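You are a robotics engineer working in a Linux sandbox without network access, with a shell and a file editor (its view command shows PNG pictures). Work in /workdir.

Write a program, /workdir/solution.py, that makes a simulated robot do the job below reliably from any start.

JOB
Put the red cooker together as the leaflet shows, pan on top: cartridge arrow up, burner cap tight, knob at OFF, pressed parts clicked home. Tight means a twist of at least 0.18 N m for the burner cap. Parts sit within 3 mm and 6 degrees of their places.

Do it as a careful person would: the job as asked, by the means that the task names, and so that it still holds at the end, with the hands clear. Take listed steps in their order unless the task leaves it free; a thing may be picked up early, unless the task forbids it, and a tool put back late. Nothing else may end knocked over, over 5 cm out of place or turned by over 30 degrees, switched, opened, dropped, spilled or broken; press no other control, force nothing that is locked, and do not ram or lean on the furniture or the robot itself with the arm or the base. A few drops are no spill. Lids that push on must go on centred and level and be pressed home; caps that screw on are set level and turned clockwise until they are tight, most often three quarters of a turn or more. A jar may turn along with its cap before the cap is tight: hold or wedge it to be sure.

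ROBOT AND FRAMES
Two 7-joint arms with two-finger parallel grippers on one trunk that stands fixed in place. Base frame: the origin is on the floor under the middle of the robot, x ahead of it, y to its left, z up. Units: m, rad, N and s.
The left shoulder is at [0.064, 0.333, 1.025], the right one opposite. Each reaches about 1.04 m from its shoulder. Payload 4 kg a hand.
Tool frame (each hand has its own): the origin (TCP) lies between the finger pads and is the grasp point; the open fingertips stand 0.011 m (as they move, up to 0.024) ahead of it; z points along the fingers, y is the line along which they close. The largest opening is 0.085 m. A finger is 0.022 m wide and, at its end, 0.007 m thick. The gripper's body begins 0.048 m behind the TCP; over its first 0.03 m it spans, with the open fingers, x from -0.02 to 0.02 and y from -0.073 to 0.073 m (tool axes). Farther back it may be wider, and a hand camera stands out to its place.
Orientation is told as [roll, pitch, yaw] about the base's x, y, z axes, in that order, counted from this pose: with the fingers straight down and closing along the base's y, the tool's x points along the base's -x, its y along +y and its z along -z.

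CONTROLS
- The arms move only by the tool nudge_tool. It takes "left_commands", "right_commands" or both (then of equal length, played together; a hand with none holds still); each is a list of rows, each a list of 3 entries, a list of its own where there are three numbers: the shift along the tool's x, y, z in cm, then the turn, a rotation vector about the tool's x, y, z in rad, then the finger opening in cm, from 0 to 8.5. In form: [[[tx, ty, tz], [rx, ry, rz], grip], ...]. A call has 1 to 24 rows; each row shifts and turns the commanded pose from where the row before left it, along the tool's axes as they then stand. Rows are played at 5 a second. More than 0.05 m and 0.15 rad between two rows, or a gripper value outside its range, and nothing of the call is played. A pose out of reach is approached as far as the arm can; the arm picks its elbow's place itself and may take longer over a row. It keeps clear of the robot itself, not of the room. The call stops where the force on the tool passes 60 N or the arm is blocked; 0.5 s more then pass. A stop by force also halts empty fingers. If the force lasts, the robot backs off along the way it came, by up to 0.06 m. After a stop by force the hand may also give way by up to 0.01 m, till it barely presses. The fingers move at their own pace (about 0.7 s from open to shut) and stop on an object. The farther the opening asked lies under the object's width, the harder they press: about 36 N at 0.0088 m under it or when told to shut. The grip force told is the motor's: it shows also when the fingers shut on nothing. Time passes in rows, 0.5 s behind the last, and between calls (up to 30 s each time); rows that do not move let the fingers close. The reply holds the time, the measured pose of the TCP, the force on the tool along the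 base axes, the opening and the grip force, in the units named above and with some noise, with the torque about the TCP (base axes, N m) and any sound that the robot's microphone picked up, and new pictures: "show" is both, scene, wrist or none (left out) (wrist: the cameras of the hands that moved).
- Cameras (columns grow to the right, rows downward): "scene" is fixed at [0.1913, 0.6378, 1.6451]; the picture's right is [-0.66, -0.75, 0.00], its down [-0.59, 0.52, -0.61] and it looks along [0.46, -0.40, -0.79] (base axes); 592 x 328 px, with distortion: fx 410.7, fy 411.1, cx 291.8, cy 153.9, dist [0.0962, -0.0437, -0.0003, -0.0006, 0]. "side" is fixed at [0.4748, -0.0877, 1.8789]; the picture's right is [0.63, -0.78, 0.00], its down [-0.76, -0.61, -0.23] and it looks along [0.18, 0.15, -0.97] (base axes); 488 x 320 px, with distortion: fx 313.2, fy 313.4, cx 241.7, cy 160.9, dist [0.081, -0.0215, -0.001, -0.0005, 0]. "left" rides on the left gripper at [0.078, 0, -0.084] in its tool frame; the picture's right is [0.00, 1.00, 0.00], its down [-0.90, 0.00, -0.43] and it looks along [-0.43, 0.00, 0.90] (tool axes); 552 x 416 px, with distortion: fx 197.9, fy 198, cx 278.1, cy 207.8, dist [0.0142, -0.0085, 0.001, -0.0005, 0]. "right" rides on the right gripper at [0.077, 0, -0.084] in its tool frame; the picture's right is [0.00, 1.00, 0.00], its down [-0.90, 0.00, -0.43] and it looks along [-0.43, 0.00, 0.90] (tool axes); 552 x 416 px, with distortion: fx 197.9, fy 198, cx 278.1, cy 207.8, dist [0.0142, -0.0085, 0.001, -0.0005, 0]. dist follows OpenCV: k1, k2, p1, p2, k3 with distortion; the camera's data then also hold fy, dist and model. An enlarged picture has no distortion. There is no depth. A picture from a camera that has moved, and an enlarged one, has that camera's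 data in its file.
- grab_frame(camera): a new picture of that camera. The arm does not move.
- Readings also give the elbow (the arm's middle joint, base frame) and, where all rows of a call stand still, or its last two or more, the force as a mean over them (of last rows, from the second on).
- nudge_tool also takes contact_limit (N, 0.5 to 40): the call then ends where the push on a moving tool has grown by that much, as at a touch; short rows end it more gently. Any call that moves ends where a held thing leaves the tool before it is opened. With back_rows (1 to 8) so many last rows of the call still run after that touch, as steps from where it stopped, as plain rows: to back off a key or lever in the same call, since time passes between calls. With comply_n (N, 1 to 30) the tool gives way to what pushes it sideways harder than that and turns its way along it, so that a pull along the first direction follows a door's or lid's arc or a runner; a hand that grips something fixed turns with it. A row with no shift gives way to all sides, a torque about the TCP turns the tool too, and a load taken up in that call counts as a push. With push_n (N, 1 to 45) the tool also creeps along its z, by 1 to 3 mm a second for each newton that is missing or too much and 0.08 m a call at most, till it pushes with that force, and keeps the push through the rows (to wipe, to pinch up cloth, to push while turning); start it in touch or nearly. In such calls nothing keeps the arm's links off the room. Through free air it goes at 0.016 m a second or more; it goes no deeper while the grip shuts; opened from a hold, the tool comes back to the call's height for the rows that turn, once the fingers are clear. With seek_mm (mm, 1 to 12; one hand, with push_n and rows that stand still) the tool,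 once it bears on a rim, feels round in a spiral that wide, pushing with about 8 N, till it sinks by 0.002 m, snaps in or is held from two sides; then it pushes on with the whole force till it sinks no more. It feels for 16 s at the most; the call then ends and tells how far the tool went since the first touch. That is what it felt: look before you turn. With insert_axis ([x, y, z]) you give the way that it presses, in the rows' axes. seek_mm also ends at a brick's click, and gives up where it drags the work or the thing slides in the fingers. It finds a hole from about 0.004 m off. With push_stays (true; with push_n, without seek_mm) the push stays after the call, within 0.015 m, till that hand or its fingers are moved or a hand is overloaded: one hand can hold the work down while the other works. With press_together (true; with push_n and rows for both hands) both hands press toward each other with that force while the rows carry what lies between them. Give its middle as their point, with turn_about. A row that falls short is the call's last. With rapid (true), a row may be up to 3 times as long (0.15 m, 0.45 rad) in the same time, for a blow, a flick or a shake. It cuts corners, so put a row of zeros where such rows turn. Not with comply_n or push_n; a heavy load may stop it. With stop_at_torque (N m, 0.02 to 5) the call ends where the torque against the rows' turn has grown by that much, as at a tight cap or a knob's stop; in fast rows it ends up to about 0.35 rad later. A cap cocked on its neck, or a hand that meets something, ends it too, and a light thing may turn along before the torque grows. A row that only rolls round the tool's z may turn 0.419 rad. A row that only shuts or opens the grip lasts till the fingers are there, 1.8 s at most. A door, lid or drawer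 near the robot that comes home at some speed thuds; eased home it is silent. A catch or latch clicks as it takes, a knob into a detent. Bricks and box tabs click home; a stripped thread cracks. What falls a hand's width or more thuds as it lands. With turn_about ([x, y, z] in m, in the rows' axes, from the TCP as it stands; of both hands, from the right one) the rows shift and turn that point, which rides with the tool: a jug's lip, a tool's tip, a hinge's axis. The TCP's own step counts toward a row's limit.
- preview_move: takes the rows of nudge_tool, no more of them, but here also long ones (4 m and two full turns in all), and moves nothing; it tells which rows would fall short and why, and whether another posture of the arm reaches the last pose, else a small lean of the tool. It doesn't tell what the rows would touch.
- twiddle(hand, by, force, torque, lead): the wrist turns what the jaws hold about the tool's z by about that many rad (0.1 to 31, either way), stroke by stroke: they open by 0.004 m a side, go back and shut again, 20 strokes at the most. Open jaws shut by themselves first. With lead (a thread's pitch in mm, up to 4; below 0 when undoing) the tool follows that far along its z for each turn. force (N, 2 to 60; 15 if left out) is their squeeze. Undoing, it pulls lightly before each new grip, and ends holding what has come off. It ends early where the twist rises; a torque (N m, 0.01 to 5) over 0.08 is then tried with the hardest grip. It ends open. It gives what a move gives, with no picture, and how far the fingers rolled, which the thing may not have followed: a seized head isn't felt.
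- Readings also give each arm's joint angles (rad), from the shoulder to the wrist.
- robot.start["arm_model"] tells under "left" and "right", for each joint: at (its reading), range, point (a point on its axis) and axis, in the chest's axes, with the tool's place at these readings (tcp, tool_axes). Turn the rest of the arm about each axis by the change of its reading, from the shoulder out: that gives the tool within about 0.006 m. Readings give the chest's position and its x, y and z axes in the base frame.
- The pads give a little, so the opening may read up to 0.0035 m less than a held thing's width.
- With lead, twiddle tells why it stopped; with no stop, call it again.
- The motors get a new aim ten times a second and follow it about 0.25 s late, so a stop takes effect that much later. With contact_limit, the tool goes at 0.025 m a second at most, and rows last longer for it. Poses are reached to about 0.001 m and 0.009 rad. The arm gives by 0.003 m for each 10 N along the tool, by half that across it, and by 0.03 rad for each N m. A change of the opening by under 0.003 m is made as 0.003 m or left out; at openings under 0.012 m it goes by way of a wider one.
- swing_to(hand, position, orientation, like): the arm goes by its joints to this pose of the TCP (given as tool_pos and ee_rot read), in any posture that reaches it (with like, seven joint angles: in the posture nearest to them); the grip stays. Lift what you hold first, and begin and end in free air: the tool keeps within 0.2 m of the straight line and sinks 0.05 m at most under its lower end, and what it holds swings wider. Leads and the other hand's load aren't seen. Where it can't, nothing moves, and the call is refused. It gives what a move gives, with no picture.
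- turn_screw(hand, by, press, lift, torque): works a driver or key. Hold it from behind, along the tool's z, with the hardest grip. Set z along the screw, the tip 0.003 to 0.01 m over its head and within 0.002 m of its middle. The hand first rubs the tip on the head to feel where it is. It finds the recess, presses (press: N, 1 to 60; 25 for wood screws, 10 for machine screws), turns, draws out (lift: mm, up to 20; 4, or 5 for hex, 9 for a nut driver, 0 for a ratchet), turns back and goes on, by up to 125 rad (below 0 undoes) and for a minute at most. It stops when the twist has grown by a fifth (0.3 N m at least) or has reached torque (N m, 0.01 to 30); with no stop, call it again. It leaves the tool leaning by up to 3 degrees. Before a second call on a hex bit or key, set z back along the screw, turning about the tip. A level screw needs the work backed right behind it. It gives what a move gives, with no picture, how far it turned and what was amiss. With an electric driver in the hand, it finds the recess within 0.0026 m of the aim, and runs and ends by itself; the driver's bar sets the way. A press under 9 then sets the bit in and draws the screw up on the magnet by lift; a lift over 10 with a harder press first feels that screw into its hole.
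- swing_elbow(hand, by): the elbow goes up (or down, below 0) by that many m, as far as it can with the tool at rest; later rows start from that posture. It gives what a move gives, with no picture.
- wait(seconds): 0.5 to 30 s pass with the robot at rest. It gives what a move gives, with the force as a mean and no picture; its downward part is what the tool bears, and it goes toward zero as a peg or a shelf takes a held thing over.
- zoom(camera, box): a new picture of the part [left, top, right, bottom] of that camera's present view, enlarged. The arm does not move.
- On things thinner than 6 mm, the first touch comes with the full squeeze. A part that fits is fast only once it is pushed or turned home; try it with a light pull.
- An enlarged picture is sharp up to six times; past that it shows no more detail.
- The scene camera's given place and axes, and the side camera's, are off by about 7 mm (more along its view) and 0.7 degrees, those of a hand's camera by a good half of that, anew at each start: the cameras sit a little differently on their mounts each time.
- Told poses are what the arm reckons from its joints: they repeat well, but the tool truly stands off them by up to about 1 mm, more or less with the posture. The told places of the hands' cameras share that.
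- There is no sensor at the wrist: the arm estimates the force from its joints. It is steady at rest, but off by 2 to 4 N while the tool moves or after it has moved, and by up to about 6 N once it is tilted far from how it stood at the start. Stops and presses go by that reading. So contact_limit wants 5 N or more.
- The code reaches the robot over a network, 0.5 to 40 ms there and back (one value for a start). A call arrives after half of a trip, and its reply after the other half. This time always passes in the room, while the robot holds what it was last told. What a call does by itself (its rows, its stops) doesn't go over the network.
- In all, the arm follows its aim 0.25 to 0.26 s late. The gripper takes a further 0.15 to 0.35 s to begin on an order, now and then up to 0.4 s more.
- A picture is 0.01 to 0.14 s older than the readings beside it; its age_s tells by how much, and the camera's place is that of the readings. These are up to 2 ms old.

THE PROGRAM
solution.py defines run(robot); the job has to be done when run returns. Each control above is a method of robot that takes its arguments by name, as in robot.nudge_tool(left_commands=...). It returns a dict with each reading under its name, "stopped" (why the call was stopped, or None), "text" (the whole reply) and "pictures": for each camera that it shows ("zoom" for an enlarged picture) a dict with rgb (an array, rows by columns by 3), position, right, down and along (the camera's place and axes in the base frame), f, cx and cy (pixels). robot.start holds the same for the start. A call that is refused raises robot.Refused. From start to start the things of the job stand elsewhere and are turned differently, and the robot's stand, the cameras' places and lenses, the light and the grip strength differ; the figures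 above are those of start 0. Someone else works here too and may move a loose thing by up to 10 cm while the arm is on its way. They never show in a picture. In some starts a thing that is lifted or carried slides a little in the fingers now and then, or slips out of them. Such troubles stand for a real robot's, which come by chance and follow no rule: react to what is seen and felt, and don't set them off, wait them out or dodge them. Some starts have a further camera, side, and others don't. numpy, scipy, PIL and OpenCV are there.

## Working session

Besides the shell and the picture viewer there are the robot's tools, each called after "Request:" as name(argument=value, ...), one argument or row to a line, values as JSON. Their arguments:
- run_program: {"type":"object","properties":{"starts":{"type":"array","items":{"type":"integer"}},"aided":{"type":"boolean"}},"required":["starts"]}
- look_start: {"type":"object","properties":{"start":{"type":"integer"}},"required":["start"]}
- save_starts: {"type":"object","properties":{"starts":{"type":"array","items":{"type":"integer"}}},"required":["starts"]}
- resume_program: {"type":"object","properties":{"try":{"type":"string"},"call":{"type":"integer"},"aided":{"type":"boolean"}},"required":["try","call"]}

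Start 0 reads:
t: 0.0
left_tool_pos: [0.4338, 0.3267, 1.1161]
left_ee_rot: [0.0, -0.002, 0.0]
left_contact_force: [0.0, 0.0, 0.0]
left_wrist_torque: [0.0, 0.0, 0.0]
left_width: 0.0853
left_grip_force: 0.1
left_joint angles: [0.887, 0.209, 1.114, 1.504, -0.188, 1.543, -2.918]
left_elbow: [0.1259, 0.264, 1.4349]
right_tool_pos: [0.4451, -0.1139, 1.0426]
right_ee_rot: [0.003, 0.0, 0.0]
right_contact_force: [0.0, 0.0, 0.0]
right_wrist_torque: [0.0, 0.0, 0.0]
right_width: 0.0853
right_grip_force: 0.0
right_joint angles: [0.094, 0.391, -0.609, 1.457, 0.222, 1.361, 2.428]
right_elbow: [0.2169, -0.322, 1.415]
chest position: [0.0, -0.0, 1.0247]
chest axes: [[1.0, 0.0, 0.0], [0.0, 1.0, 0.0], [0.0, 0.0, 1.0]]
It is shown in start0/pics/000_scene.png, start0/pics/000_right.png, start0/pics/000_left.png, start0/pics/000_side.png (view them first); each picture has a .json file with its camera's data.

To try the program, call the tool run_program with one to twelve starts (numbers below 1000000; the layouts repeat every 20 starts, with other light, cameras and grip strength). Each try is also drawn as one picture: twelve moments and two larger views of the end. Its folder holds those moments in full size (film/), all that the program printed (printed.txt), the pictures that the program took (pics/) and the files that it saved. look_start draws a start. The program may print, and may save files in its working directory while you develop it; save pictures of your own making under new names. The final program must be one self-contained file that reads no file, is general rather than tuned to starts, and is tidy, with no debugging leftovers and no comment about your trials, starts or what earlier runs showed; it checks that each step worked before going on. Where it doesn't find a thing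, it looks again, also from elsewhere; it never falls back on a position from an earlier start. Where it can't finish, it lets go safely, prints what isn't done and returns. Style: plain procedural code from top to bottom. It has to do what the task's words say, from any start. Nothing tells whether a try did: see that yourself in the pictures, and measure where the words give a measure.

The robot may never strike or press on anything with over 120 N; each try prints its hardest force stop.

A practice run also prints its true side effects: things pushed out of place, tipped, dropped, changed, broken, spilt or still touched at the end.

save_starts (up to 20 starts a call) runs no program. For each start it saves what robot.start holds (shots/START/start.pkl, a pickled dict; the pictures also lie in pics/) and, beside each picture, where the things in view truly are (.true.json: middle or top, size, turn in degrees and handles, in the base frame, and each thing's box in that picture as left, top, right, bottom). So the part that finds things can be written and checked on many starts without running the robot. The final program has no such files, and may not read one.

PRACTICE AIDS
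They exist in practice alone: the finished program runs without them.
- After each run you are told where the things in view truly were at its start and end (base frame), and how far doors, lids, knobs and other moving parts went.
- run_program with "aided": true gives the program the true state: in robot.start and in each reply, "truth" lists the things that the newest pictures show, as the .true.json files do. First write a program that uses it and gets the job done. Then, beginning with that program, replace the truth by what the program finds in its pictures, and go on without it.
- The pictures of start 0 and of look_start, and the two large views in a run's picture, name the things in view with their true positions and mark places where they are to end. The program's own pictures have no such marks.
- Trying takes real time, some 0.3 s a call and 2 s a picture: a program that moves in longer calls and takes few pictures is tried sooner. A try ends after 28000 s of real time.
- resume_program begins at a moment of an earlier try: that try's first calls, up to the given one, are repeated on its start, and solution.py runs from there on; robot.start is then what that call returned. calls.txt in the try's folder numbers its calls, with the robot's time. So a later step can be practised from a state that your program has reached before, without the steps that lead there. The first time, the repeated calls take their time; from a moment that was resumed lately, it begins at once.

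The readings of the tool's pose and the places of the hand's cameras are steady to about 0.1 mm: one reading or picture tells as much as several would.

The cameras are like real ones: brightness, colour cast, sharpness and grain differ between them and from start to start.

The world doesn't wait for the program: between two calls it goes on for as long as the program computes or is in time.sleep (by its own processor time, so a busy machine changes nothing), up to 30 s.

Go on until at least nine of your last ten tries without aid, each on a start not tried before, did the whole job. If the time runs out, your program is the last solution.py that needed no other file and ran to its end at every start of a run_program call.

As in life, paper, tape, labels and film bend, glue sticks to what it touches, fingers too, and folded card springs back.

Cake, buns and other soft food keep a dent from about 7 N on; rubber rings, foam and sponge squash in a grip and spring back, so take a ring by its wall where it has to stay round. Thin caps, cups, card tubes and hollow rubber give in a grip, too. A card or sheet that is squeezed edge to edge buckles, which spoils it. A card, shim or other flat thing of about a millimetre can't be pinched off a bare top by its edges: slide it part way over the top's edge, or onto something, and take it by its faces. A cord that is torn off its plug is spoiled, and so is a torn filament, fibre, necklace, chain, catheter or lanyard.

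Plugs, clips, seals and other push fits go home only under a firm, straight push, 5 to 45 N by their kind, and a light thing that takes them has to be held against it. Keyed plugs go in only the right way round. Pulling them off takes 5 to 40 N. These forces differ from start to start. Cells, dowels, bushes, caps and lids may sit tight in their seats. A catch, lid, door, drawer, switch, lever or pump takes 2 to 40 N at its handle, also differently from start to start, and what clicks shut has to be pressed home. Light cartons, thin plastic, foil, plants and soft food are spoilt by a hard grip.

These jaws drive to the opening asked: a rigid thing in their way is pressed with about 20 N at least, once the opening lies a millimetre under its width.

```bash
cd /workdir; ls -laR . | head -50; cat start0/pics/*.json; nproc; free -g; python3 -c "import cv2, numpy, scipy; print(cv2.__version__, numpy.__version__, scipy.__version__)"
```

```text
.:
total 16
drwxr-xr-x  4 agent agent 4096 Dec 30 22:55 .
drwxr-xr-x 22 root  root  4096 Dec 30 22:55 ..
drwxr-xr-x  2 agent agent 4096 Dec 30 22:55 pics
drwxr-xr-x  3 agent agent 4096 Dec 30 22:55 start0

./pics:
total 8
drwxr-xr-x 2 agent agent 4096 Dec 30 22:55 .
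drwxr-xr-x 4 agent agent 4096 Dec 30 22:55 ..

./start0:
total 12
drwxr-xr-x 3 agent agent 4096 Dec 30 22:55 .
drwxr-xr-x 4 agent agent 4096 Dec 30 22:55 ..
drwxr-xr-x 2 agent agent 4096 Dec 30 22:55 pics

./start0/pics:
total 1252
drwxr-xr-x 2 agent agent   4096 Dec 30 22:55 .
drwxr-xr-x 3 agent agent   4096 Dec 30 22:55 ..
-rw-r--r-- 1 agent agent    275 Jan  1  1970 000_left.json
-rw-r--r-- 1 agent agent 342382 Jan  1  1970 000_left.png
-rw-r--r-- 1 agent agent    272 Jan  1  1970 000_right.json
-rw-r--r-- 1 agent agent 330739 Jan  1  1970 000_right.png
-rw-r--r-- 1 agent agent    278 Jan  1  1970 000_scene.json
-rw-r--r-- 1 agent agent 290323 Jan  1  1970 000_scene.png
-rw-r--r-- 1 agent agent    274 Jan  1  1970 000_side.json
-rw-r--r-- 1 agent agent 288797 Jan  1  1970 000_side.png
{"position": [0.3562, 0.3255, 1.2012], "right": [-0.0002, 1.0, -0.0007], "down": [0.9024, 0.0006, 0.4309], "along": [0.4309, -0.0006, -0.9024], "f": 197.9, "cx": 278.1, "cy": 207.8, "fy": 198.0, "dist": [0.0142, -0.0085, 0.001, -0.0005, 0], "model": "radial", "age_s": 0.106}{"position": [0.368, -0.1146, 1.1262], "right": [-0.0007, 1.0, 0.0029], "down": [0.9027, -0.0006, 0.4302], "along": [0.4302, 0.0029, -0.9027], "f": 197.9, "cx": 278.1, "cy": 207.8, "fy": 198.0, "dist": [0.0142, -0.0085, 0.001, -0.0005, 0], "model": "radial", "age_s": 0.1}{"position": [0.1913, 0.6378, 1.6451], "right": [-0.6617, -0.7498, 0.0], "down": [-0.5936, 0.5239, -0.6109], "along": [0.458, -0.4042, -0.7917], "f": 410.7, "cx": 291.8, "cy": 153.9, "fy": 411.1, "dist": [0.0962, -0.0437, -0.0003, -0.0006, 0], "model": "radial", "age_s": 0.123}{"position": [0.4748, -0.0877, 1.8789], "right": [0.6308, -0.776, 0.0], "down": [-0.755, -0.6137, -0.2308], "along": [0.1791, 0.1456, -0.973], "f": 313.2, "cx": 241.7, "cy": 160.9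, "fy": 313.4, "dist": [0.081, -0.0215, -0.001, -0.0005, 0], "model": "radial", "age_s": 0.115}2
               total        used        free      shared  buff/cache   available
Mem:               3           0           3           0           0           3
Swap:              0           0           0
4.12.0 2.3.5 1.16.1
```

View /workdir/start0/pics/000_scene.png

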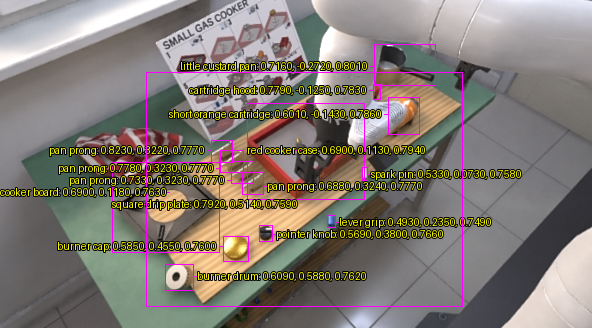

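View /workdir/start0/pics/000_right.png

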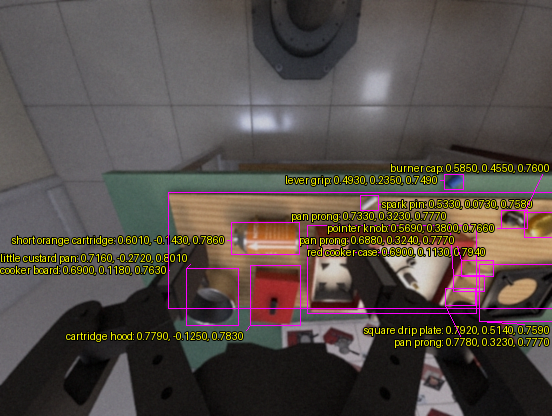

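View /workdir/start0/pics/000_left.png

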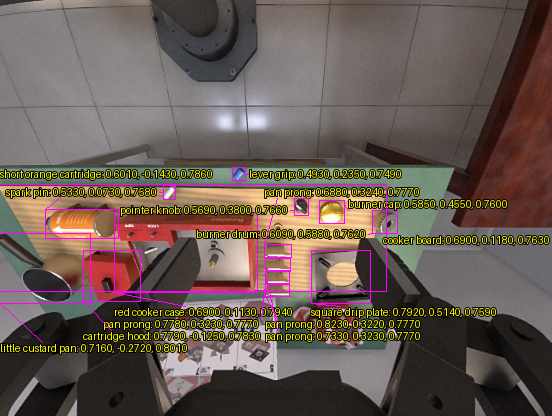

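View /workdir/start0/pics/000_side.png

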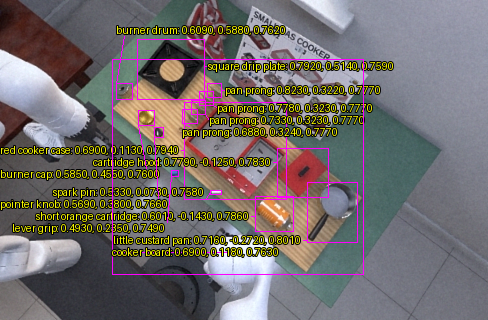

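Request:
save_starts(
  starts=[0,1,2,3,4,5,6,7,8,9,10,11,12,13,14,15,16,17,18,19],
)

```text
shots/0: start.pkl, pics/000_scene.true.json, pics/000_right.true.json, pics/000_left.true.json, pics/000_side.true.json
shots/1: start.pkl, pics/000_scene.true.json, pics/000_right.true.json, pics/000_left.true.json, pics/000_side.true.json
shots/2: start.pkl, pics/000_scene.true.json, pics/000_right.true.json, pics/000_left.true.json, pics/000_side.true.json
shots/3: start.pkl, pics/000_scene.true.json, pics/000_right.true.json, pics/000_left.true.json, pics/000_side.true.json
shots/4: start.pkl, pics/000_scene.true.json, pics/000_right.true.json, pics/000_left.true.json, pics/000_side.true.json
shots/5: start.pkl, pics/000_scene.true.json, pics/000_right.true.json, pics/000_left.true.json, pics/000_side.true.json
shots/6: start.pkl, pics/000_scene.true.json, pics/000_right.true.json, pics/000_left.true.json, pics/000_side.true.json
shots/7: start.pkl, pics/000_scene.true.json, pics/000_right.true.json, pics/000_left.true.json, pics/000_side.true.json
shots/8: start.pkl, pics/000_scene.true.json, pics/000_right.true.json, pics/000_left.true.json, pics/000_side.true.json
shots/9: start.pkl, pics/000_scene.true.json, pics/000_right.true.json, pics/000_left.true.json, pics/000_side.true.json
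shots/10: start.pkl, pics/000_scene.true.json, pics/000_right.true.json, pics/000_left.true.json, pics/000_side.true.json
shots/11: start.pkl, pics/000_scene.true.json, pics/000_right.true.json, pics/000_left.true.json, pics/000_side.true.json
shots/12: start.pkl, pics/000_scene.true.json, pics/000_right.true.json, pics/000_left.true.json, pics/000_side.true.json
shots/13: start.pkl, pics/000_scene.true.json, pics/000_right.true.json, pics/000_left.true.json, pics/000_side.true.json
shots/14: start.pkl, pics/000_scene.true.json, pics/000_right.true.json, pics/000_left.true.json, pics/000_side.true.json
shots/15: start.pkl, pics/000_scene.true.json, pics/000_right.true.json, pics/000_left.true.json, pics/000_side.true.json
shots/16: start.pkl, pics/000_scene.true.json, pics/000_right.true.json, pics/000_left.true.json, pics/000_side.true.json
shots/17: start.pkl, pics/000_scene.true.json, pics/000_right.true.json, pics/000_left.true.json, pics/000_side.true.json
shots/18: start.pkl, pics/000_scene.true.json, pics/000_right.true.json, pics/000_left.true.json, pics/000_side.true.json
shots/19: start.pkl, pics/000_scene.true.json, pics/000_right.true.json, pics/000_left.true.json, pics/000_side.true.json
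```

Request:
look_start(
  start=1,
)

```text
t: 0.0
left_tool_pos: [0.5064, 0.3697, 1.0444]
left_ee_rot: [0.0, 0.0, 0.0]
left_contact_force: [0.0, 0.0, 0.0]
left_wrist_torque: [0.0, 0.0, 0.0]
left_width: 0.0851
left_grip_force: 0.1
left_joint angles: [0.508, 0.428, 0.915, 1.468, -0.339, 1.412, -2.724]
left_elbow: [0.22, 0.25, 1.4061]
right_tool_pos: [0.455, -0.07, 1.0911]
right_ee_rot: [-0.002, -0.002, 0.0]
right_contact_force: [0.0, 0.0, 0.0]
right_wrist_torque: [0.0, 0.0, 0.0]
right_width: 0.0851
right_grip_force: 0.1
right_joint angles: [0.393, 0.407, -0.305, 1.22, 0.12, 1.532, 2.463]
right_elbow: [0.214, -0.2721, 1.4119]
chest position: [-0.0001, -0.0001, 1.0248]
chest axes: [[1.0, 0.0, 0.0], [0.0, 1.0, 0.0], [0.0, 0.0, 1.0]]
pictures: runs/002_start1/pics/000_scene.png, runs/002_start1/pics/000_right.png, runs/002_start1/pics/000_left.png, runs/002_start1/pics/000_side.png
```

```bash
cd /workdir; ls -R shots/0 runs; cat shots/0/pics/000_side.true.json; echo; python3 -c "
import pickle
d=pickle.load(open('shots/0/start.pkl','rb'))
for k,v in d.items():
    if k=='pictures':
        for c,p in v.items(): print(c,{a:(b.shape if hasattr(b,'shape') else b) for a,b in p.items()})
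    else: print(k,v)
"
```

```text
runs:
002_start1

runs/002_start1:
pics

runs/002_start1/pics:
000_left.json
000_left.png
000_right.json
000_right.png
000_scene.json
000_scene.png
000_side.json
000_side.png

shots/0:
pics
start.pkl

shots/0/pics:
000_left.json
000_left.png
000_left.true.json
000_right.json
000_right.png
000_right.true.json
000_scene.json
000_scene.png
000_scene.true.json
000_side.json
000_side.png
000_side.true.json
{"time_s": 0.0, "things": [{"name": "red cooker case", "centre": [0.69, 0.113, 0.794], "size": [0.3, 0.204, 0.083], "yaw": -91.0, "tilt": 0, "foot_top_z": [0.752, 0.835], "box": [184, 102, 286, 199]}, {"name": "burner drum", "centre": [0.609, 0.588, 0.762], "size": [0.052, 0.052, 0.026], "yaw": -18.0, "tilt": 24, "foot_top_z": [0.737, 0.787], "box": [116, 83, 132, 99]}, {"name": "square drip plate", "centre": [0.792, 0.514, 0.759], "size": [0.186, 0.186, 0.015], "yaw": 5.0, "tilt": 0, "foot_top_z": [0.752, 0.767], "box": [137, 39, 204, 99]}, {"name": "pan prong", "centre": [0.823, 0.322, 0.777], "size": [0.066, 0.004, 0.05], "yaw": -91.0, "tilt": 0, "foot_top_z": [0.752, 0.802], "box": [207, 83, 221, 97]}, {"name": "pan prong", "centre": [0.778, 0.323, 0.777], "size": [0.066, 0.004, 0.05], "yaw": -91.0, "tilt": 0, "foot_top_z": [0.752, 0.802], "box": [199, 91, 213, 105]}, {"name": "pan prong", "centre": [0.733, 0.323, 0.777], "size": [0.066, 0.004, 0.05], "yaw": -91.0, "tilt": 0, "foot_top_z": [0.752, 0.802], "box": [191, 100, 205, 114]}, {"name": "pan prong", "centre": [0.688, 0.324, 0.777], "size": [0.066, 0.004, 0.05], "yaw": -91.0, "tilt": 0, "foot_top_z": [0.752, 0.802], "box": [182, 109, 197, 123]}, {"name": "short orange cartridge", "centre": [0.601, -0.143, 0.786], "size": [0.065, 0.065, 0.135], "yaw": 179.0, "tilt": 90, "foot_top_z":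 [0.753, 0.82], "box": [255, 196, 293, 231]}, {"name": "cartridge hood", "centre": [0.779, -0.125, 0.783], "size": [0.102, 0.145, 0.063], "yaw": -97.0, "tilt": 0, "foot_top_z": [0.752, 0.815], "box": [277, 148, 328, 197]}, {"name": "little custard pan", "centre": [0.716, -0.272, 0.801], "size": [0.228, 0.12, 0.099], "yaw": 179.0, "tilt": 0, "foot_top_z": [0.752, 0.851], "handles": [[0.644, -0.271, 0.832]], "box": [307, 182, 357, 242]}, {"name": "spark pin", "centre": [0.533, 0.073, 0.758], "size": [0.012, 0.012, 0.04], "yaw": -138.0, "tilt": 90, "foot_top_z": [0.752, 0.764], "box": [210, 190, 221, 194]}, {"name": "burner cap", "centre": [0.585, 0.455, 0.76], "size": [0.056, 0.056, 0.016], "yaw": -91.0, "tilt": 0, "foot_top_z": [0.752, 0.768], "box": [138, 110, 154, 125]}, {"name": "pointer knob", "centre": [0.569, 0.38, 0.766], "size": [0.032, 0.032, 0.028], "yaw": -41.0, "tilt": 0, "foot_top_z": [0.752, 0.78], "box": [154, 127, 163, 137]}, {"name": "lever grip", "centre": [0.493, 0.235, 0.749], "size": [0.018, 0.018, 0.024], "yaw": -134.0, "tilt": 90, "foot_top_z": [0.736, 0.761], "box": [171, 170, 178, 176]}, {"name": "cooker board", "centre": [0.69, 0.118, 0.763], "size": [0.92, 0.33, 0.046], "yaw": -91.0, "tilt": 0, "foot_top_z": [0.74, 0.786], "box": [112, 59, 363, 274]}]}
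stopped None
text t: 0.0
left_tool_pos: [0.4338, 0.3267, 1.1161]
left_ee_rot: [0.0, -0.002, 0.0]
left_contact_force: [0.0, 0.0, 0.0]
left_wrist_torque: [0.0, 0.0, 0.0]
left_width: 0.0853
left_grip_force: 0.1
left_joint angles: [0.887, 0.209, 1.114, 1.504, -0.188, 1.543, -2.918]
left_elbow: [0.1259, 0.264, 1.4349]
right_tool_pos: [0.4451, -0.1139, 1.0426]
right_ee_rot: [0.003, 0.0, 0.0]
right_contact_force: [0.0, 0.0, 0.0]
right_wrist_torque: [0.0, 0.0, 0.0]
right_width: 0.0853
right_grip_force: 0.0
right_joint angles: [0.094, 0.391, -0.609, 1.457, 0.222, 1.361, 2.428]
right_elbow: [0.2169, -0.322, 1.415]
chest position: [0.0, -0.0, 1.0247]
chest axes: [[1.0, 0.0, 0.0], [0.0, 1.0, 0.0], [0.0, 0.0, 1.0]]
t 0.0
left_tool_pos [0.4338, 0.3267, 1.1161]
left_ee_rot [0.0, -0.002, 0.0]
left_contact_force [0.0, 0.0, 0.0]
left_wrist_torque [0.0, 0.0, 0.0]
left_width 0.0853
left_grip_force 0.1
left_joint angles [0.887, 0.209, 1.114, 1.504, -0.188, 1.543, -2.918]
left_elbow [0.1259, 0.264, 1.4349]
right_tool_pos [0.4451, -0.1139, 1.0426]
right_ee_rot [0.003, 0.0, 0.0]
right_contact_force [0.0, 0.0, 0.0]
right_wrist_torque [0.0, 0.0, 0.0]
right_width 0.0853
right_grip_force 0.0
right_joint angles [0.094, 0.391, -0.609, 1.457, 0.222, 1.361, 2.428]
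right_elbow [0.2169, -0.322, 1.415]
chest position [0.0, -0.0, 1.0247]
chest axes [[1.0, 0.0, 0.0], [0.0, 1.0, 0.0], [0.0, 0.0, 1.0]]
scene {'position': (3,), 'right': (3,), 'down': (3,), 'along': (3,), 'f': 410.7, 'cx': 291.8, 'cy': 153.9, 'fy': 411.1, 'dist': (5,), 'model': 'radial', 'age_s': 0.123, 'rgb': (328, 592, 3)}
right {'position': (3,), 'right': (3,), 'down': (3,), 'along': (3,), 'f': 197.9, 'cx': 278.1, 'cy': 207.8, 'fy': 198.0, 'dist': (5,), 'model': 'radial', 'age_s': 0.1, 'rgb': (416, 552, 3)}
left {'position': (3,), 'right': (3,), 'down': (3,), 'along': (3,), 'f': 197.9, 'cx': 278.1, 'cy': 207.8, 'fy': 198.0, 'dist': (5,), 'model': 'radial', 'age_s': 0.106, 'rgb': (416, 552, 3)}
side {'position': (3,), 'right': (3,), 'down': (3,), 'along': (3,), 'f': 313.2, 'cx': 241.7, 'cy': 160.9, 'fy': 313.4, 'dist': (5,), 'model': 'radial', 'age_s': 0.115, 'rgb': (320, 488, 3)}
arm_model {'left': {'at': [0.88698, 0.20892, 1.11422, 1.50447, -0.18762, 1.54305, -2.91784], 'range': [[-3.05433, 3.05433], [-2.19911, 2.19911], [-3.05433, 3.05433], [0.03491, 2.53073], [-3.05433, 3.05433], [-2.04204, 2.04204], [-3.05433, 3.05433]], 'point': [[0.06, 0.33, -0.1284], [0.0642, 0.3334, 0.0], [0.0967, 0.3036, 0.2058], [0.1256, 0.2636, 0.4104], [0.3301, 0.3037, 0.4037], [0.4335, 0.327, 0.4009], [0.4337, 0.3268, 0.2335]], 'axis': [[0.0, 0.0, -1.0], [0.7752, 0.6317, 0.0], [0.1311, -0.1608, 0.9782], [-0.2128, 0.9592, 0.1862], [0.9748, 0.2214, -0.0265], [-0.2215, 0.9752, -0.0003], [0.0013, 0.0, -1.0]], 'slides': [False, False, False, False, False, False, False], 'tcp': [0.4339, 0.3268, 0.0914], 'tool_axes': [[-1.0, 0.0004, -0.0013], [0.0004, 1.0, 0.0], [0.0013, 0.0, -1.0]]}, 'right': {'at': [0.09495, 0.39043, -0.6086, 1.45787, 0.22183, 1.36048, 2.4274], 'range': [[-3.05433, 3.05433], [-2.19911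, 2.19911], [-3.05433, 3.05433], [0.03491, 2.53073], [-3.05433, 3.05433], [-2.04204, 2.04204], [-3.05433, 3.05433]], 'point': [[0.06, -0.33, -0.1284], [0.0605, -0.3354, 0.0], [0.1408, -0.3341, 0.1945], [0.2167, -0.3216, 0.3905], [0.3669, -0.1832, 0.3489], [0.4452, -0.1151, 0.327], [0.4451, -0.1144, 0.1596]], 'axis': [[0.0, 0.0, 1.0], [-0.0947, 0.9955, 0.0], [-0.3789, -0.0361, -0.9247], [-0.604, 0.7667, 0.2176], [-0.7394, -0.641, 0.2062], [-0.6547, 0.7559, 0.0024], [-0.0004, -0.0035, 1.0]], 'slides': [False, False, False, False, False, False, False], 'tcp': [0.4452, -0.1139, 0.0176], 'tool_axes': [[-1.0, 0.0004, -0.0004], [0.0004, 1.0, 0.0035], [0.0004, 0.0035, -1.0]]}}
```

View /workdir/runs/002_start1/pics/000_scene.png

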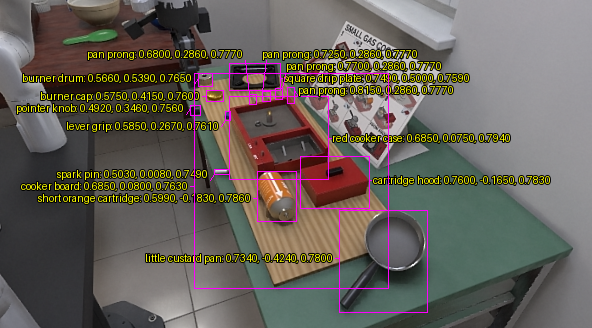

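```bash
cd /workdir; mkdir -p dev v; cat > dev/mont.py <<'E'
import pickle, numpy as np, cv2, json
for cam in ['scene','side','left','right']:
  for h in range(2):
    ims=[]
    for s in range(10*h,10*h+10):
        d=pickle.load(open(f'shots/{s}/start.pkl','rb'))
        if cam in d['pictures']:
            im=d['pictures'][cam]['rgb'][:,:,::-1].copy()
        else: im=np.zeros((300,500,3),np.uint8)
        H,W=(340,600) if cam in('scene','side') else (416,552)
        c=np.zeros((H,W,3),np.uint8); k=min(H/im.shape[0],W/im.shape[1]); im=cv2.resize(im,None,fx=k,fy=k); c[:min(H,im.shape[0]),:min(W,im.shape[1])]=im[:H,:W]
        cv2.putText(c,str(s),(5,25),0,0.8,(0,255,255),2)
        ims.append(c)
    ims+= [ims[0]*0]*2
    cv2.imwrite(f'v/m_{cam}{h}.jpg',np.vstack([np.hstack(ims[i*3:i*3+3]) for i in range(4)]))
for s in range(20):
    d=pickle.load(open(f'shots/{s}/start.pkl','rb'))
    T={}
    for c in d['pictures']:
        for t in json.load(open(f'shots/{s}/pics/000_{c}.true.json'))['things']:
            T[(t['name'],tuple(t['centre']))]=t
    print('---',s,{c:(p['rgb'].shape[:2],p['f'],np.round(p['position'],2).tolist()) for c,p in d['pictures'].items()}, d['chest position'])
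    for k,t in sorted(T.items()): print('   ',t['name'],t['centre'],t['size'],t['yaw'],t['tilt'],t['foot_top_z'],t.get('handles',''))
E
python3 dev/mont.py > dev/all.txt; head -90 dev/all.txt; grep -e --- dev/all.txt
```

```text
--- 0 {'scene': ((328, 592), 410.7, [0.19, 0.64, 1.65]), 'right': ((416, 552), 197.9, [0.37, -0.11, 1.13]), 'left': ((416, 552), 197.9, [0.36, 0.33, 1.2]), 'side': ((320, 488), 313.2, [0.47, -0.09, 1.88])} [0.0, -0.0, 1.0247]
    burner cap [0.585, 0.455, 0.76] [0.056, 0.056, 0.016] -91.0 0 [0.752, 0.768] 
    burner drum [0.609, 0.588, 0.762] [0.052, 0.052, 0.026] -18.0 24 [0.737, 0.787] 
    cartridge hood [0.779, -0.125, 0.783] [0.102, 0.145, 0.063] -97.0 0 [0.752, 0.815] 
    cooker board [0.69, 0.118, 0.763] [0.92, 0.33, 0.046] -91.0 0 [0.74, 0.786] 
    lever grip [0.493, 0.235, 0.749] [0.018, 0.018, 0.024] -134.0 90 [0.736, 0.761] 
    little custard pan [0.716, -0.272, 0.801] [0.228, 0.12, 0.099] 179.0 0 [0.752, 0.851] [[0.644, -0.271, 0.832]]
    pan prong [0.688, 0.324, 0.777] [0.066, 0.004, 0.05] -91.0 0 [0.752, 0.802] 
    pan prong [0.733, 0.323, 0.777] [0.066, 0.004, 0.05] -91.0 0 [0.752, 0.802] 
    pan prong [0.778, 0.323, 0.777] [0.066, 0.004, 0.05] -91.0 0 [0.752, 0.802] 
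    pan prong [0.823, 0.322, 0.777] [0.066, 0.004, 0.05] -91.0 0 [0.752, 0.802] 
    pointer knob [0.569, 0.38, 0.766] [0.032, 0.032, 0.028] -41.0 0 [0.752, 0.78] 
    red cooker case [0.69, 0.113, 0.794] [0.3, 0.204, 0.083] -91.0 0 [0.752, 0.835] 
    short orange cartridge [0.601, -0.143, 0.786] [0.065, 0.065, 0.135] 179.0 90 [0.753, 0.82] 
    spark pin [0.533, 0.073, 0.758] [0.012, 0.012, 0.04] -138.0 90 [0.752, 0.764] 
    square drip plate [0.792, 0.514, 0.759] [0.186, 0.186, 0.015] 5.0 0 [0.752, 0.767] 
--- 1 {'scene': ((328, 592), 387.6, [0.38, -0.85, 1.47]), 'right': ((416, 552), 197.9, [0.38, -0.07, 1.18]), 'left': ((416, 552), 197.9, [0.43, 0.37, 1.13]), 'side': ((320, 488), 379.5, [0.39, 0.07, 1.98])} [-0.0001, -0.0001, 1.0248]
    burner cap [0.575, 0.415, 0.76] [0.056, 0.056, 0.016] -90.0 0 [0.752, 0.768] 
    burner drum [0.566, 0.539, 0.765] [0.052, 0.052, 0.026] 87.0 0 [0.752, 0.778] 
    cartridge hood [0.76, -0.165, 0.783] [0.102, 0.145, 0.063] 90.0 0 [0.752, 0.815] 
    cooker board [0.685, 0.08, 0.763] [0.92, 0.33, 0.046] -90.0 0 [0.74, 0.786] 
    lever grip [0.585, 0.267, 0.761] [0.018, 0.018, 0.024] -33.0 87 [0.749, 0.773] 
    little custard pan [0.734, -0.424, 0.78] [0.228, 0.12, 0.099] -161.0 37 [0.664, 0.897] [[0.666, -0.457, 0.766]]
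    pan prong [0.68, 0.286, 0.777] [0.066, 0.004, 0.05] -90.0 0 [0.752, 0.802] 
    pan prong [0.725, 0.286, 0.777] [0.066, 0.004, 0.05] -90.0 0 [0.752, 0.802] 
    pan prong [0.77, 0.286, 0.777] [0.066, 0.004, 0.05] -90.0 0 [0.752, 0.802] 
    pan prong [0.815, 0.286, 0.777] [0.066, 0.004, 0.05] -90.0 0 [0.752, 0.802] 
    pointer knob [0.492, 0.346, 0.756] [0.032, 0.032, 0.028] 83.0 90 [0.738, 0.773] 
    red cooker case [0.685, 0.075, 0.794] [0.3, 0.204, 0.083] -90.0 0 [0.752, 0.835] 
    short orange cartridge [0.599, -0.183, 0.786] [0.065, 0.065, 0.135] 180.0 90 [0.753, 0.82] 
    spark pin [0.503, 0.008, 0.749] [0.012, 0.012, 0.04] -169.0 79 [0.739, 0.76] 
    square drip plate [0.749, 0.5, 0.759] [0.186, 0.186, 0.015] -17.0 0 [0.752, 0.767] 
--- 2 {'scene': ((328, 592), 357.1, [0.26, 0.8, 1.46]), 'right': ((416, 552), 197.9, [0.38, -0.06, 1.1]), 'left': ((416, 552), 197.9, [0.33, 0.22, 1.17]), 'side': ((320, 488), 332.8, [0.42, 0.29, 1.89])} [0.0002, -0.0, 1.0249]
    burner cap [0.53, 0.452, 0.759] [0.056, 0.056, 0.016] 41.0 26 [0.735, 0.784] 
    burner drum [0.614, 0.536, 0.765] [0.052, 0.052, 0.026] -172.0 0 [0.752, 0.778] 
    cartridge hood [0.768, -0.157, 0.783] [0.102, 0.145, 0.063] 90.0 0 [0.752, 0.815] 
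    cooker board [0.695, 0.089, 0.763] [0.92, 0.33, 0.046] -90.0 0 [0.74, 0.786] 
    lever grip [0.522, 0.184, 0.752] [0.018, 0.018, 0.024] 89.0 0 [0.74, 0.764] 
    little custard pan [0.726, -0.406, 0.781] [0.228, 0.12, 0.099] -5.0 40 [0.66, 0.902] [[0.799, -0.424, 0.766]]
    pan prong [0.692, 0.295, 0.777] [0.066, 0.004, 0.05] -90.0 0 [0.752, 0.802] 
    pan prong [0.737, 0.295, 0.777] [0.066, 0.004, 0.05] -90.0 0 [0.752, 0.802] 
    pan prong [0.782, 0.294, 0.777] [0.066, 0.004, 0.05] -90.0 0 [0.752, 0.802] 
    pan prong [0.827, 0.294, 0.777] [0.066, 0.004, 0.05] -90.0 0 [0.752, 0.802] 
    pointer knob [0.535, 0.333, 0.766] [0.032, 0.032, 0.028] -79.0 0 [0.752, 0.78] 
    red cooker case [0.695, 0.084, 0.794] [0.3, 0.204, 0.083] -90.0 0 [0.752, 0.835] 
    short orange cartridge [0.608, -0.173, 0.786] [0.065, 0.065, 0.135] 180.0 90 [0.753, 0.82] 
    spark pin [0.516, 0.235, 0.75] [0.012, 0.012, 0.04] -113.0 78 [0.737, 0.762] 
    square drip plate [0.758, 0.449, 0.759] [0.186, 0.186, 0.015] -90.0 0 [0.752, 0.767] 
--- 3 {'scene': ((328, 592), 371.4, [0.08, 0.66, 1.47]), 'right': ((416, 552), 197.9, [0.45, -0.11, 1.11]), 'left': ((416, 552), 197.9, [0.4, 0.27, 1.11]), 'side': ((320, 488), 313.9, [0.47, -0.13, 1.86])} [0.0, 0.0001, 1.0248]
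    burner cap [0.551, 0.409, 0.76] [0.056, 0.056, 0.016] 11.0 0 [0.752, 0.768] 
    burner drum [0.531, 0.528, 0.765] [0.052, 0.052, 0.026] -173.0 0 [0.752, 0.778] 
    cartridge hood [0.76, -0.165, 0.783] [0.102, 0.145, 0.063] 90.0 0 [0.752, 0.815] 
    cooker board [0.685, 0.08, 0.763] [0.92, 0.33, 0.046] -90.0 0 [0.74, 0.786] 
    lever grip [0.505, 0.304, 0.749] [0.018, 0.018, 0.024] -66.0 90 [0.74, 0.758] 
    little custard pan [0.716, -0.31, 0.801] [0.228, 0.12, 0.099] 180.0 0 [0.752, 0.851] [[0.645, -0.31, 0.832]]
    pan prong [0.68, 0.286, 0.777] [0.066, 0.004, 0.05] -90.0 0 [0.752, 0.802] 
    pan prong [0.725, 0.286, 0.777] [0.066, 0.004, 0.05] -90.0 0 [0.752, 0.802] 
    pan prong [0.77, 0.286, 0.777] [0.066, 0.004, 0.05] -90.0 0 [0.752, 0.802] 
    pan prong [0.815, 0.286, 0.777] [0.066, 0.004, 0.05] -90.0 0 [0.752, 0.802] 
    pointer knob [0.56, 0.34, 0.766] [0.032, 0.032, 0.028] -40.0 0 [0.752, 0.78] 
    red cooker case [0.685, 0.075, 0.794] [0.3, 0.204, 0.083] -90.0 0 [0.752, 0.835] 
    short orange cartridge [0.599, -0.183, 0.786] [0.065, 0.065, 0.135] 180.0 90 [0.753, 0.82] 
    spark pin [0.634, 0.341, 0.758] [0.012, 0.012, 0.04] -149.0 90 [0.752, 0.764] 
    square drip plate [0.725, 0.481, 0.759] [0.186, 0.186, 0.015] 102.0 0 [0.752, 0.767] 
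--- 4 {'scene': ((328, 592), 301.7, [0.5, 0.81, 1.64]), 'right': ((416, 552), 197.9, [0.38, -0.06, 1.11]), 'left': ((416, 552), 197.9, [0.39, 0.28, 1.12]), 'side': ((320, 488), 406.7, [0.32, 0.5, 2.19])} [0.0, 0.0, 1.0248]
    burner cap [0.55, 0.436, 0.76] [0.056, 0.056, 0.016] -106.0 0 [0.752, 0.768] 
    burner drum [0.552, 0.527, 0.765] [0.052, 0.052, 0.026] -146.0 0 [0.752, 0.778] 
    cartridge hood [0.749, -0.132, 0.783] [0.102, 0.145, 0.063] 88.0 0 [0.752, 0.815] 
    cooker board [0.682, 0.115, 0.763] [0.92, 0.33, 0.046] -92.0 0 [0.74, 0.786] 
    lever grip [0.58, 0.336, 0.761] [0.018, 0.018, 0.024] 173.0 90 [0.748, 0.773] 
    little custard pan [0.823, -0.326, 0.801] [0.228, 0.12, 0.099] -17.0 0 [0.752, 0.851] [[0.891, -0.347, 0.832]]
    pan prong [0.684, 0.321, 0.777] [0.066, 0.004, 0.05] -92.0 0 [0.752, 0.802] 
    pan prong [0.729, 0.32, 0.777] [0.066, 0.004, 0.05] -92.0 0 [0.752, 0.802] 
    pan prong [0.774, 0.318, 0.777] [0.066, 0.004, 0.05] -92.0 0 [0.752, 0.802] 
    pan prong [0.819, 0.317, 0.777] [0.066, 0.004, 0.05] -92.0 0 [0.752, 0.802] 
    pointer knob [0.505, 0.304, 0.759] [0.032, 0.032, 0.028] -110.0 25 [0.737, 0.781] 
    red cooker case [0.682, 0.11, 0.794] [0.3, 0.204, 0.083] -92.0 0 [0.752, 0.835] 
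    short orange cartridge [0.588, -0.145, 0.786] [0.065, 0.065, 0.135] 178.0 90 [0.753, 0.82] 
    spark pin [0.65, 0.334, 0.758] [0.012, 0.012, 0.04] 164.0 90 [0.751, 0.765] 
    square drip plate [0.751, 0.491, 0.759] [0.186, 0.186, 0.015] -17.0 0 [0.752, 0.767] 
--- 5 {'scene': ((328, 592), 318.9, [0.41, 0.63, 1.71]), 'right': ((416, 552), 197.9, [0.45, -0.11, 1.11]), 'left': ((416, 552), 197.9, [0.31, 0.26, 1.21]), 'side': ((320, 488), 420.0, [0.44, -0.07, 1.89])} [-0.0001, 0.0, 1.0247]
    burner cap [0.598, 0.402, 0.76] [0.056, 0.056, 0.016] -93.0 0 [0.752, 0.768] 
    burner drum [0.596, 0.484, 0.765] [0.052, 0.052, 0.026] -37.0 0 [0.752, 0.778] 
    cartridge hood [0.758, -0.167, 0.783] [0.102, 0.145, 0.063] 90.0 0 [0.752, 0.815] 
    cooker board [0.685, 0.078, 0.763] [0.92, 0.33, 0.046] -90.0 0 [0.74, 0.786] 
    lever grip [0.591, 0.326, 0.761] [0.018, 0.018, 0.024] -151.0 87 [0.749, 0.773] 
    little custard pan [0.653, -0.343, 0.801] [0.228, 0.12, 0.099] 178.0 0 [0.752, 0.851] [[0.582, -0.341, 0.832]]
    pan prong [0.681, 0.284, 0.777] [0.066, 0.004, 0.05] -90.0 0 [0.752, 0.802] 
    pan prong [0.726, 0.284, 0.777] [0.066, 0.004, 0.05] -90.0 0 [0.752, 0.802] 
    pan prong [0.771, 0.284, 0.777] [0.066, 0.004, 0.05] -90.0 0 [0.752, 0.802] 
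--- 0 {'scene': ((328, 592), 410.7, [0.19, 0.64, 1.65]), 'right': ((416, 552), 197.9, [0.37, -0.11, 1.13]), 'left': ((416, 552), 197.9, [0.36, 0.33, 1.2]), 'side': ((320, 488), 313.2, [0.47, -0.09, 1.88])} [0.0, -0.0, 1.0247]
--- 1 {'scene': ((328, 592), 387.6, [0.38, -0.85, 1.47]), 'right': ((416, 552), 197.9, [0.38, -0.07, 1.18]), 'left': ((416, 552), 197.9, [0.43, 0.37, 1.13]), 'side': ((320, 488), 379.5, [0.39, 0.07, 1.98])} [-0.0001, -0.0001, 1.0248]
--- 2 {'scene': ((328, 592), 357.1, [0.26, 0.8, 1.46]), 'right': ((416, 552), 197.9, [0.38, -0.06, 1.1]), 'left': ((416, 552), 197.9, [0.33, 0.22, 1.17]), 'side': ((320, 488), 332.8, [0.42, 0.29, 1.89])} [0.0002, -0.0, 1.0249]
--- 3 {'scene': ((328, 592), 371.4, [0.08, 0.66, 1.47]), 'right': ((416, 552), 197.9, [0.45, -0.11, 1.11]), 'left': ((416, 552), 197.9, [0.4, 0.27, 1.11]), 'side': ((320, 488), 313.9, [0.47, -0.13, 1.86])} [0.0, 0.0001, 1.0248]
--- 4 {'scene': ((328, 592), 301.7, [0.5, 0.81, 1.64]), 'right': ((416, 552), 197.9, [0.38, -0.06, 1.11]), 'left': ((416, 552), 197.9, [0.39, 0.28, 1.12]), 'side': ((320, 488), 406.7, [0.32, 0.5, 2.19])} [0.0, 0.0, 1.0248]
--- 5 {'scene': ((328, 592), 318.9, [0.41, 0.63, 1.71]), 'right': ((416, 552), 197.9, [0.45, -0.11, 1.11]), 'left': ((416, 552), 197.9, [0.31, 0.26, 1.21]), 'side': ((320, 488), 420.0, [0.44, -0.07, 1.89])} [-0.0001, 0.0, 1.0247]
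--- 6 {'scene': ((328, 592), 456.3, [0.21, -1.04, 1.71]), 'right': ((416, 552), 197.9, [0.37, -0.11, 1.17]), 'left': ((416, 552), 197.9, [0.38, 0.3, 1.13]), 'side': ((320, 488), 401.9, [0.41, 0.04, 1.99])} [-0.0001, 0.0002, 1.0246]
--- 7 {'scene': ((328, 592), 434.8, [0.1, 0.67, 1.61]), 'right': ((416, 552), 197.9, [0.37, -0.1, 1.15]), 'left': ((416, 552), 197.9, [0.33, 0.21, 1.2]), 'side': ((320, 488), 305.4, [0.41, -0.3, 1.91])} [-0.0001, -0.0001, 1.0246]
--- 8 {'scene': ((328, 592), 346.8, [0.36, 0.93, 1.44]), 'right': ((416, 552), 197.9, [0.37, -0.09, 1.15]), 'left': ((416, 552), 197.9, [0.43, 0.37, 1.1]), 'side': ((320, 488), 420.6, [0.41, 0.01, 1.9])} [0.0, -0.0, 1.0248]
--- 9 {'scene': ((328, 592), 282.1, [0.4, 0.77, 1.64]), 'right': ((416, 552), 197.9, [0.46, -0.11, 1.11]), 'left': ((416, 552), 197.9, [0.4, 0.4, 1.17]), 'side': ((320, 488), 419.4, [0.4, 0.11, 1.9])} [-0.0001, 0.0, 1.0247]
--- 10 {'scene': ((328, 592), 375.6, [0.31, -0.5, 1.69]), 'right': ((416, 552), 197.9, [0.3, -0.03, 1.15]), 'left': ((416, 552), 197.9, [0.46, 0.41, 1.13]), 'side': ((320, 488), 420.6, [0.37, 0.07, 1.93])} [-0.0001, -0.0001, 1.0247]
--- 11 {'scene': ((328, 592), 341.7, [0.36, 0.9, 1.67]), 'right': ((416, 552), 197.9, [0.37, -0.09, 1.19]), 'left': ((416, 552), 197.9, [0.27, 0.71, 1.1]), 'side': ((320, 488), 351.5, [0.43, 0.34, 2.02])} [0.0, 0.0001, 1.0249]
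--- 12 {'scene': ((328, 592), 430.3, [0.24, 0.83, 2.01]), 'right': ((416, 552), 197.9, [0.37, -0.1, 1.15]), 'left': ((416, 552), 197.9, [0.39, 0.28, 1.14]), 'side': ((320, 488), 257.1, [0.65, 0.18, 1.97])} [-0.0, -0.0001, 1.0248]
--- 13 {'scene': ((328, 592), 310.6, [0.4, 0.81, 1.5]), 'right': ((416, 552), 197.9, [0.37, -0.11, 1.15]), 'left': ((416, 552), 197.9, [0.39, 0.27, 1.11]), 'side': ((320, 488), 415.9, [0.35, -0.13, 1.89])} [-0.0, 0.0, 1.0248]
--- 14 {'scene': ((328, 592), 368.5, [0.26, -0.68, 1.56]), 'right': ((416, 552), 197.9, [0.38, -0.08, 1.16]), 'left': ((416, 552), 197.9, [0.33, 0.22, 1.2]), 'side': ((320, 488), 356.0, [0.38, 0.33, 1.9])} [-0.0, 0.0, 1.0247]
--- 15 {'scene': ((328, 592), 418.9, [0.12, 0.6, 1.79]), 'right': ((416, 552), 197.9, [0.38, -0.07, 1.17]), 'left': ((416, 552), 197.9, [0.19, 0.61, 1.18]), 'side': ((320, 488), 412.3, [0.38, 0.05, 2.04])} [-0.0001, 0.0, 1.0247]
--- 16 {'scene': ((328, 592), 318.6, [0.42, 0.94, 1.67]), 'right': ((416, 552), 197.9, [0.3, -0.05, 1.12]), 'left': ((416, 552), 197.9, [0.36, 0.38, 1.18]), 'side': ((320, 488), 378.5, [0.55, 0.2, 2.03])} [-0.0001, -0.0, 1.0246]
--- 17 {'scene': ((328, 592), 279.2, [1.09, 0.68, 1.64]), 'right': ((416, 552), 197.9, [0.43, -0.21, 1.13]), 'left': ((416, 552), 197.9, [0.39, 0.28, 1.11]), 'side': ((320, 488), 419.4, [0.43, -0.02, 1.94])} [0.0002, 0.0001, 1.0247]
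--- 18 {'scene': ((328, 592), 384.9, [0.5, -0.79, 1.51]), 'right': ((416, 552), 197.9, [0.35, -0.16, 1.19]), 'left': ((416, 552), 197.9, [0.39, 0.28, 1.18]), 'side': ((320, 488), 362.5, [0.86, -0.04, 1.96])} [0.0001, 0.0, 1.0247]
--- 19 {'scene': ((328, 592), 370.3, [0.44, -0.8, 1.46]), 'right': ((416, 552), 197.9, [0.37, -0.1, 1.15]), 'left': ((416, 552), 197.9, [0.42, 0.39, 1.12]), 'side': ((320, 488), 420.6, [0.44, -0.04, 1.96])} [0.0001, -0.0, 1.0248]
```

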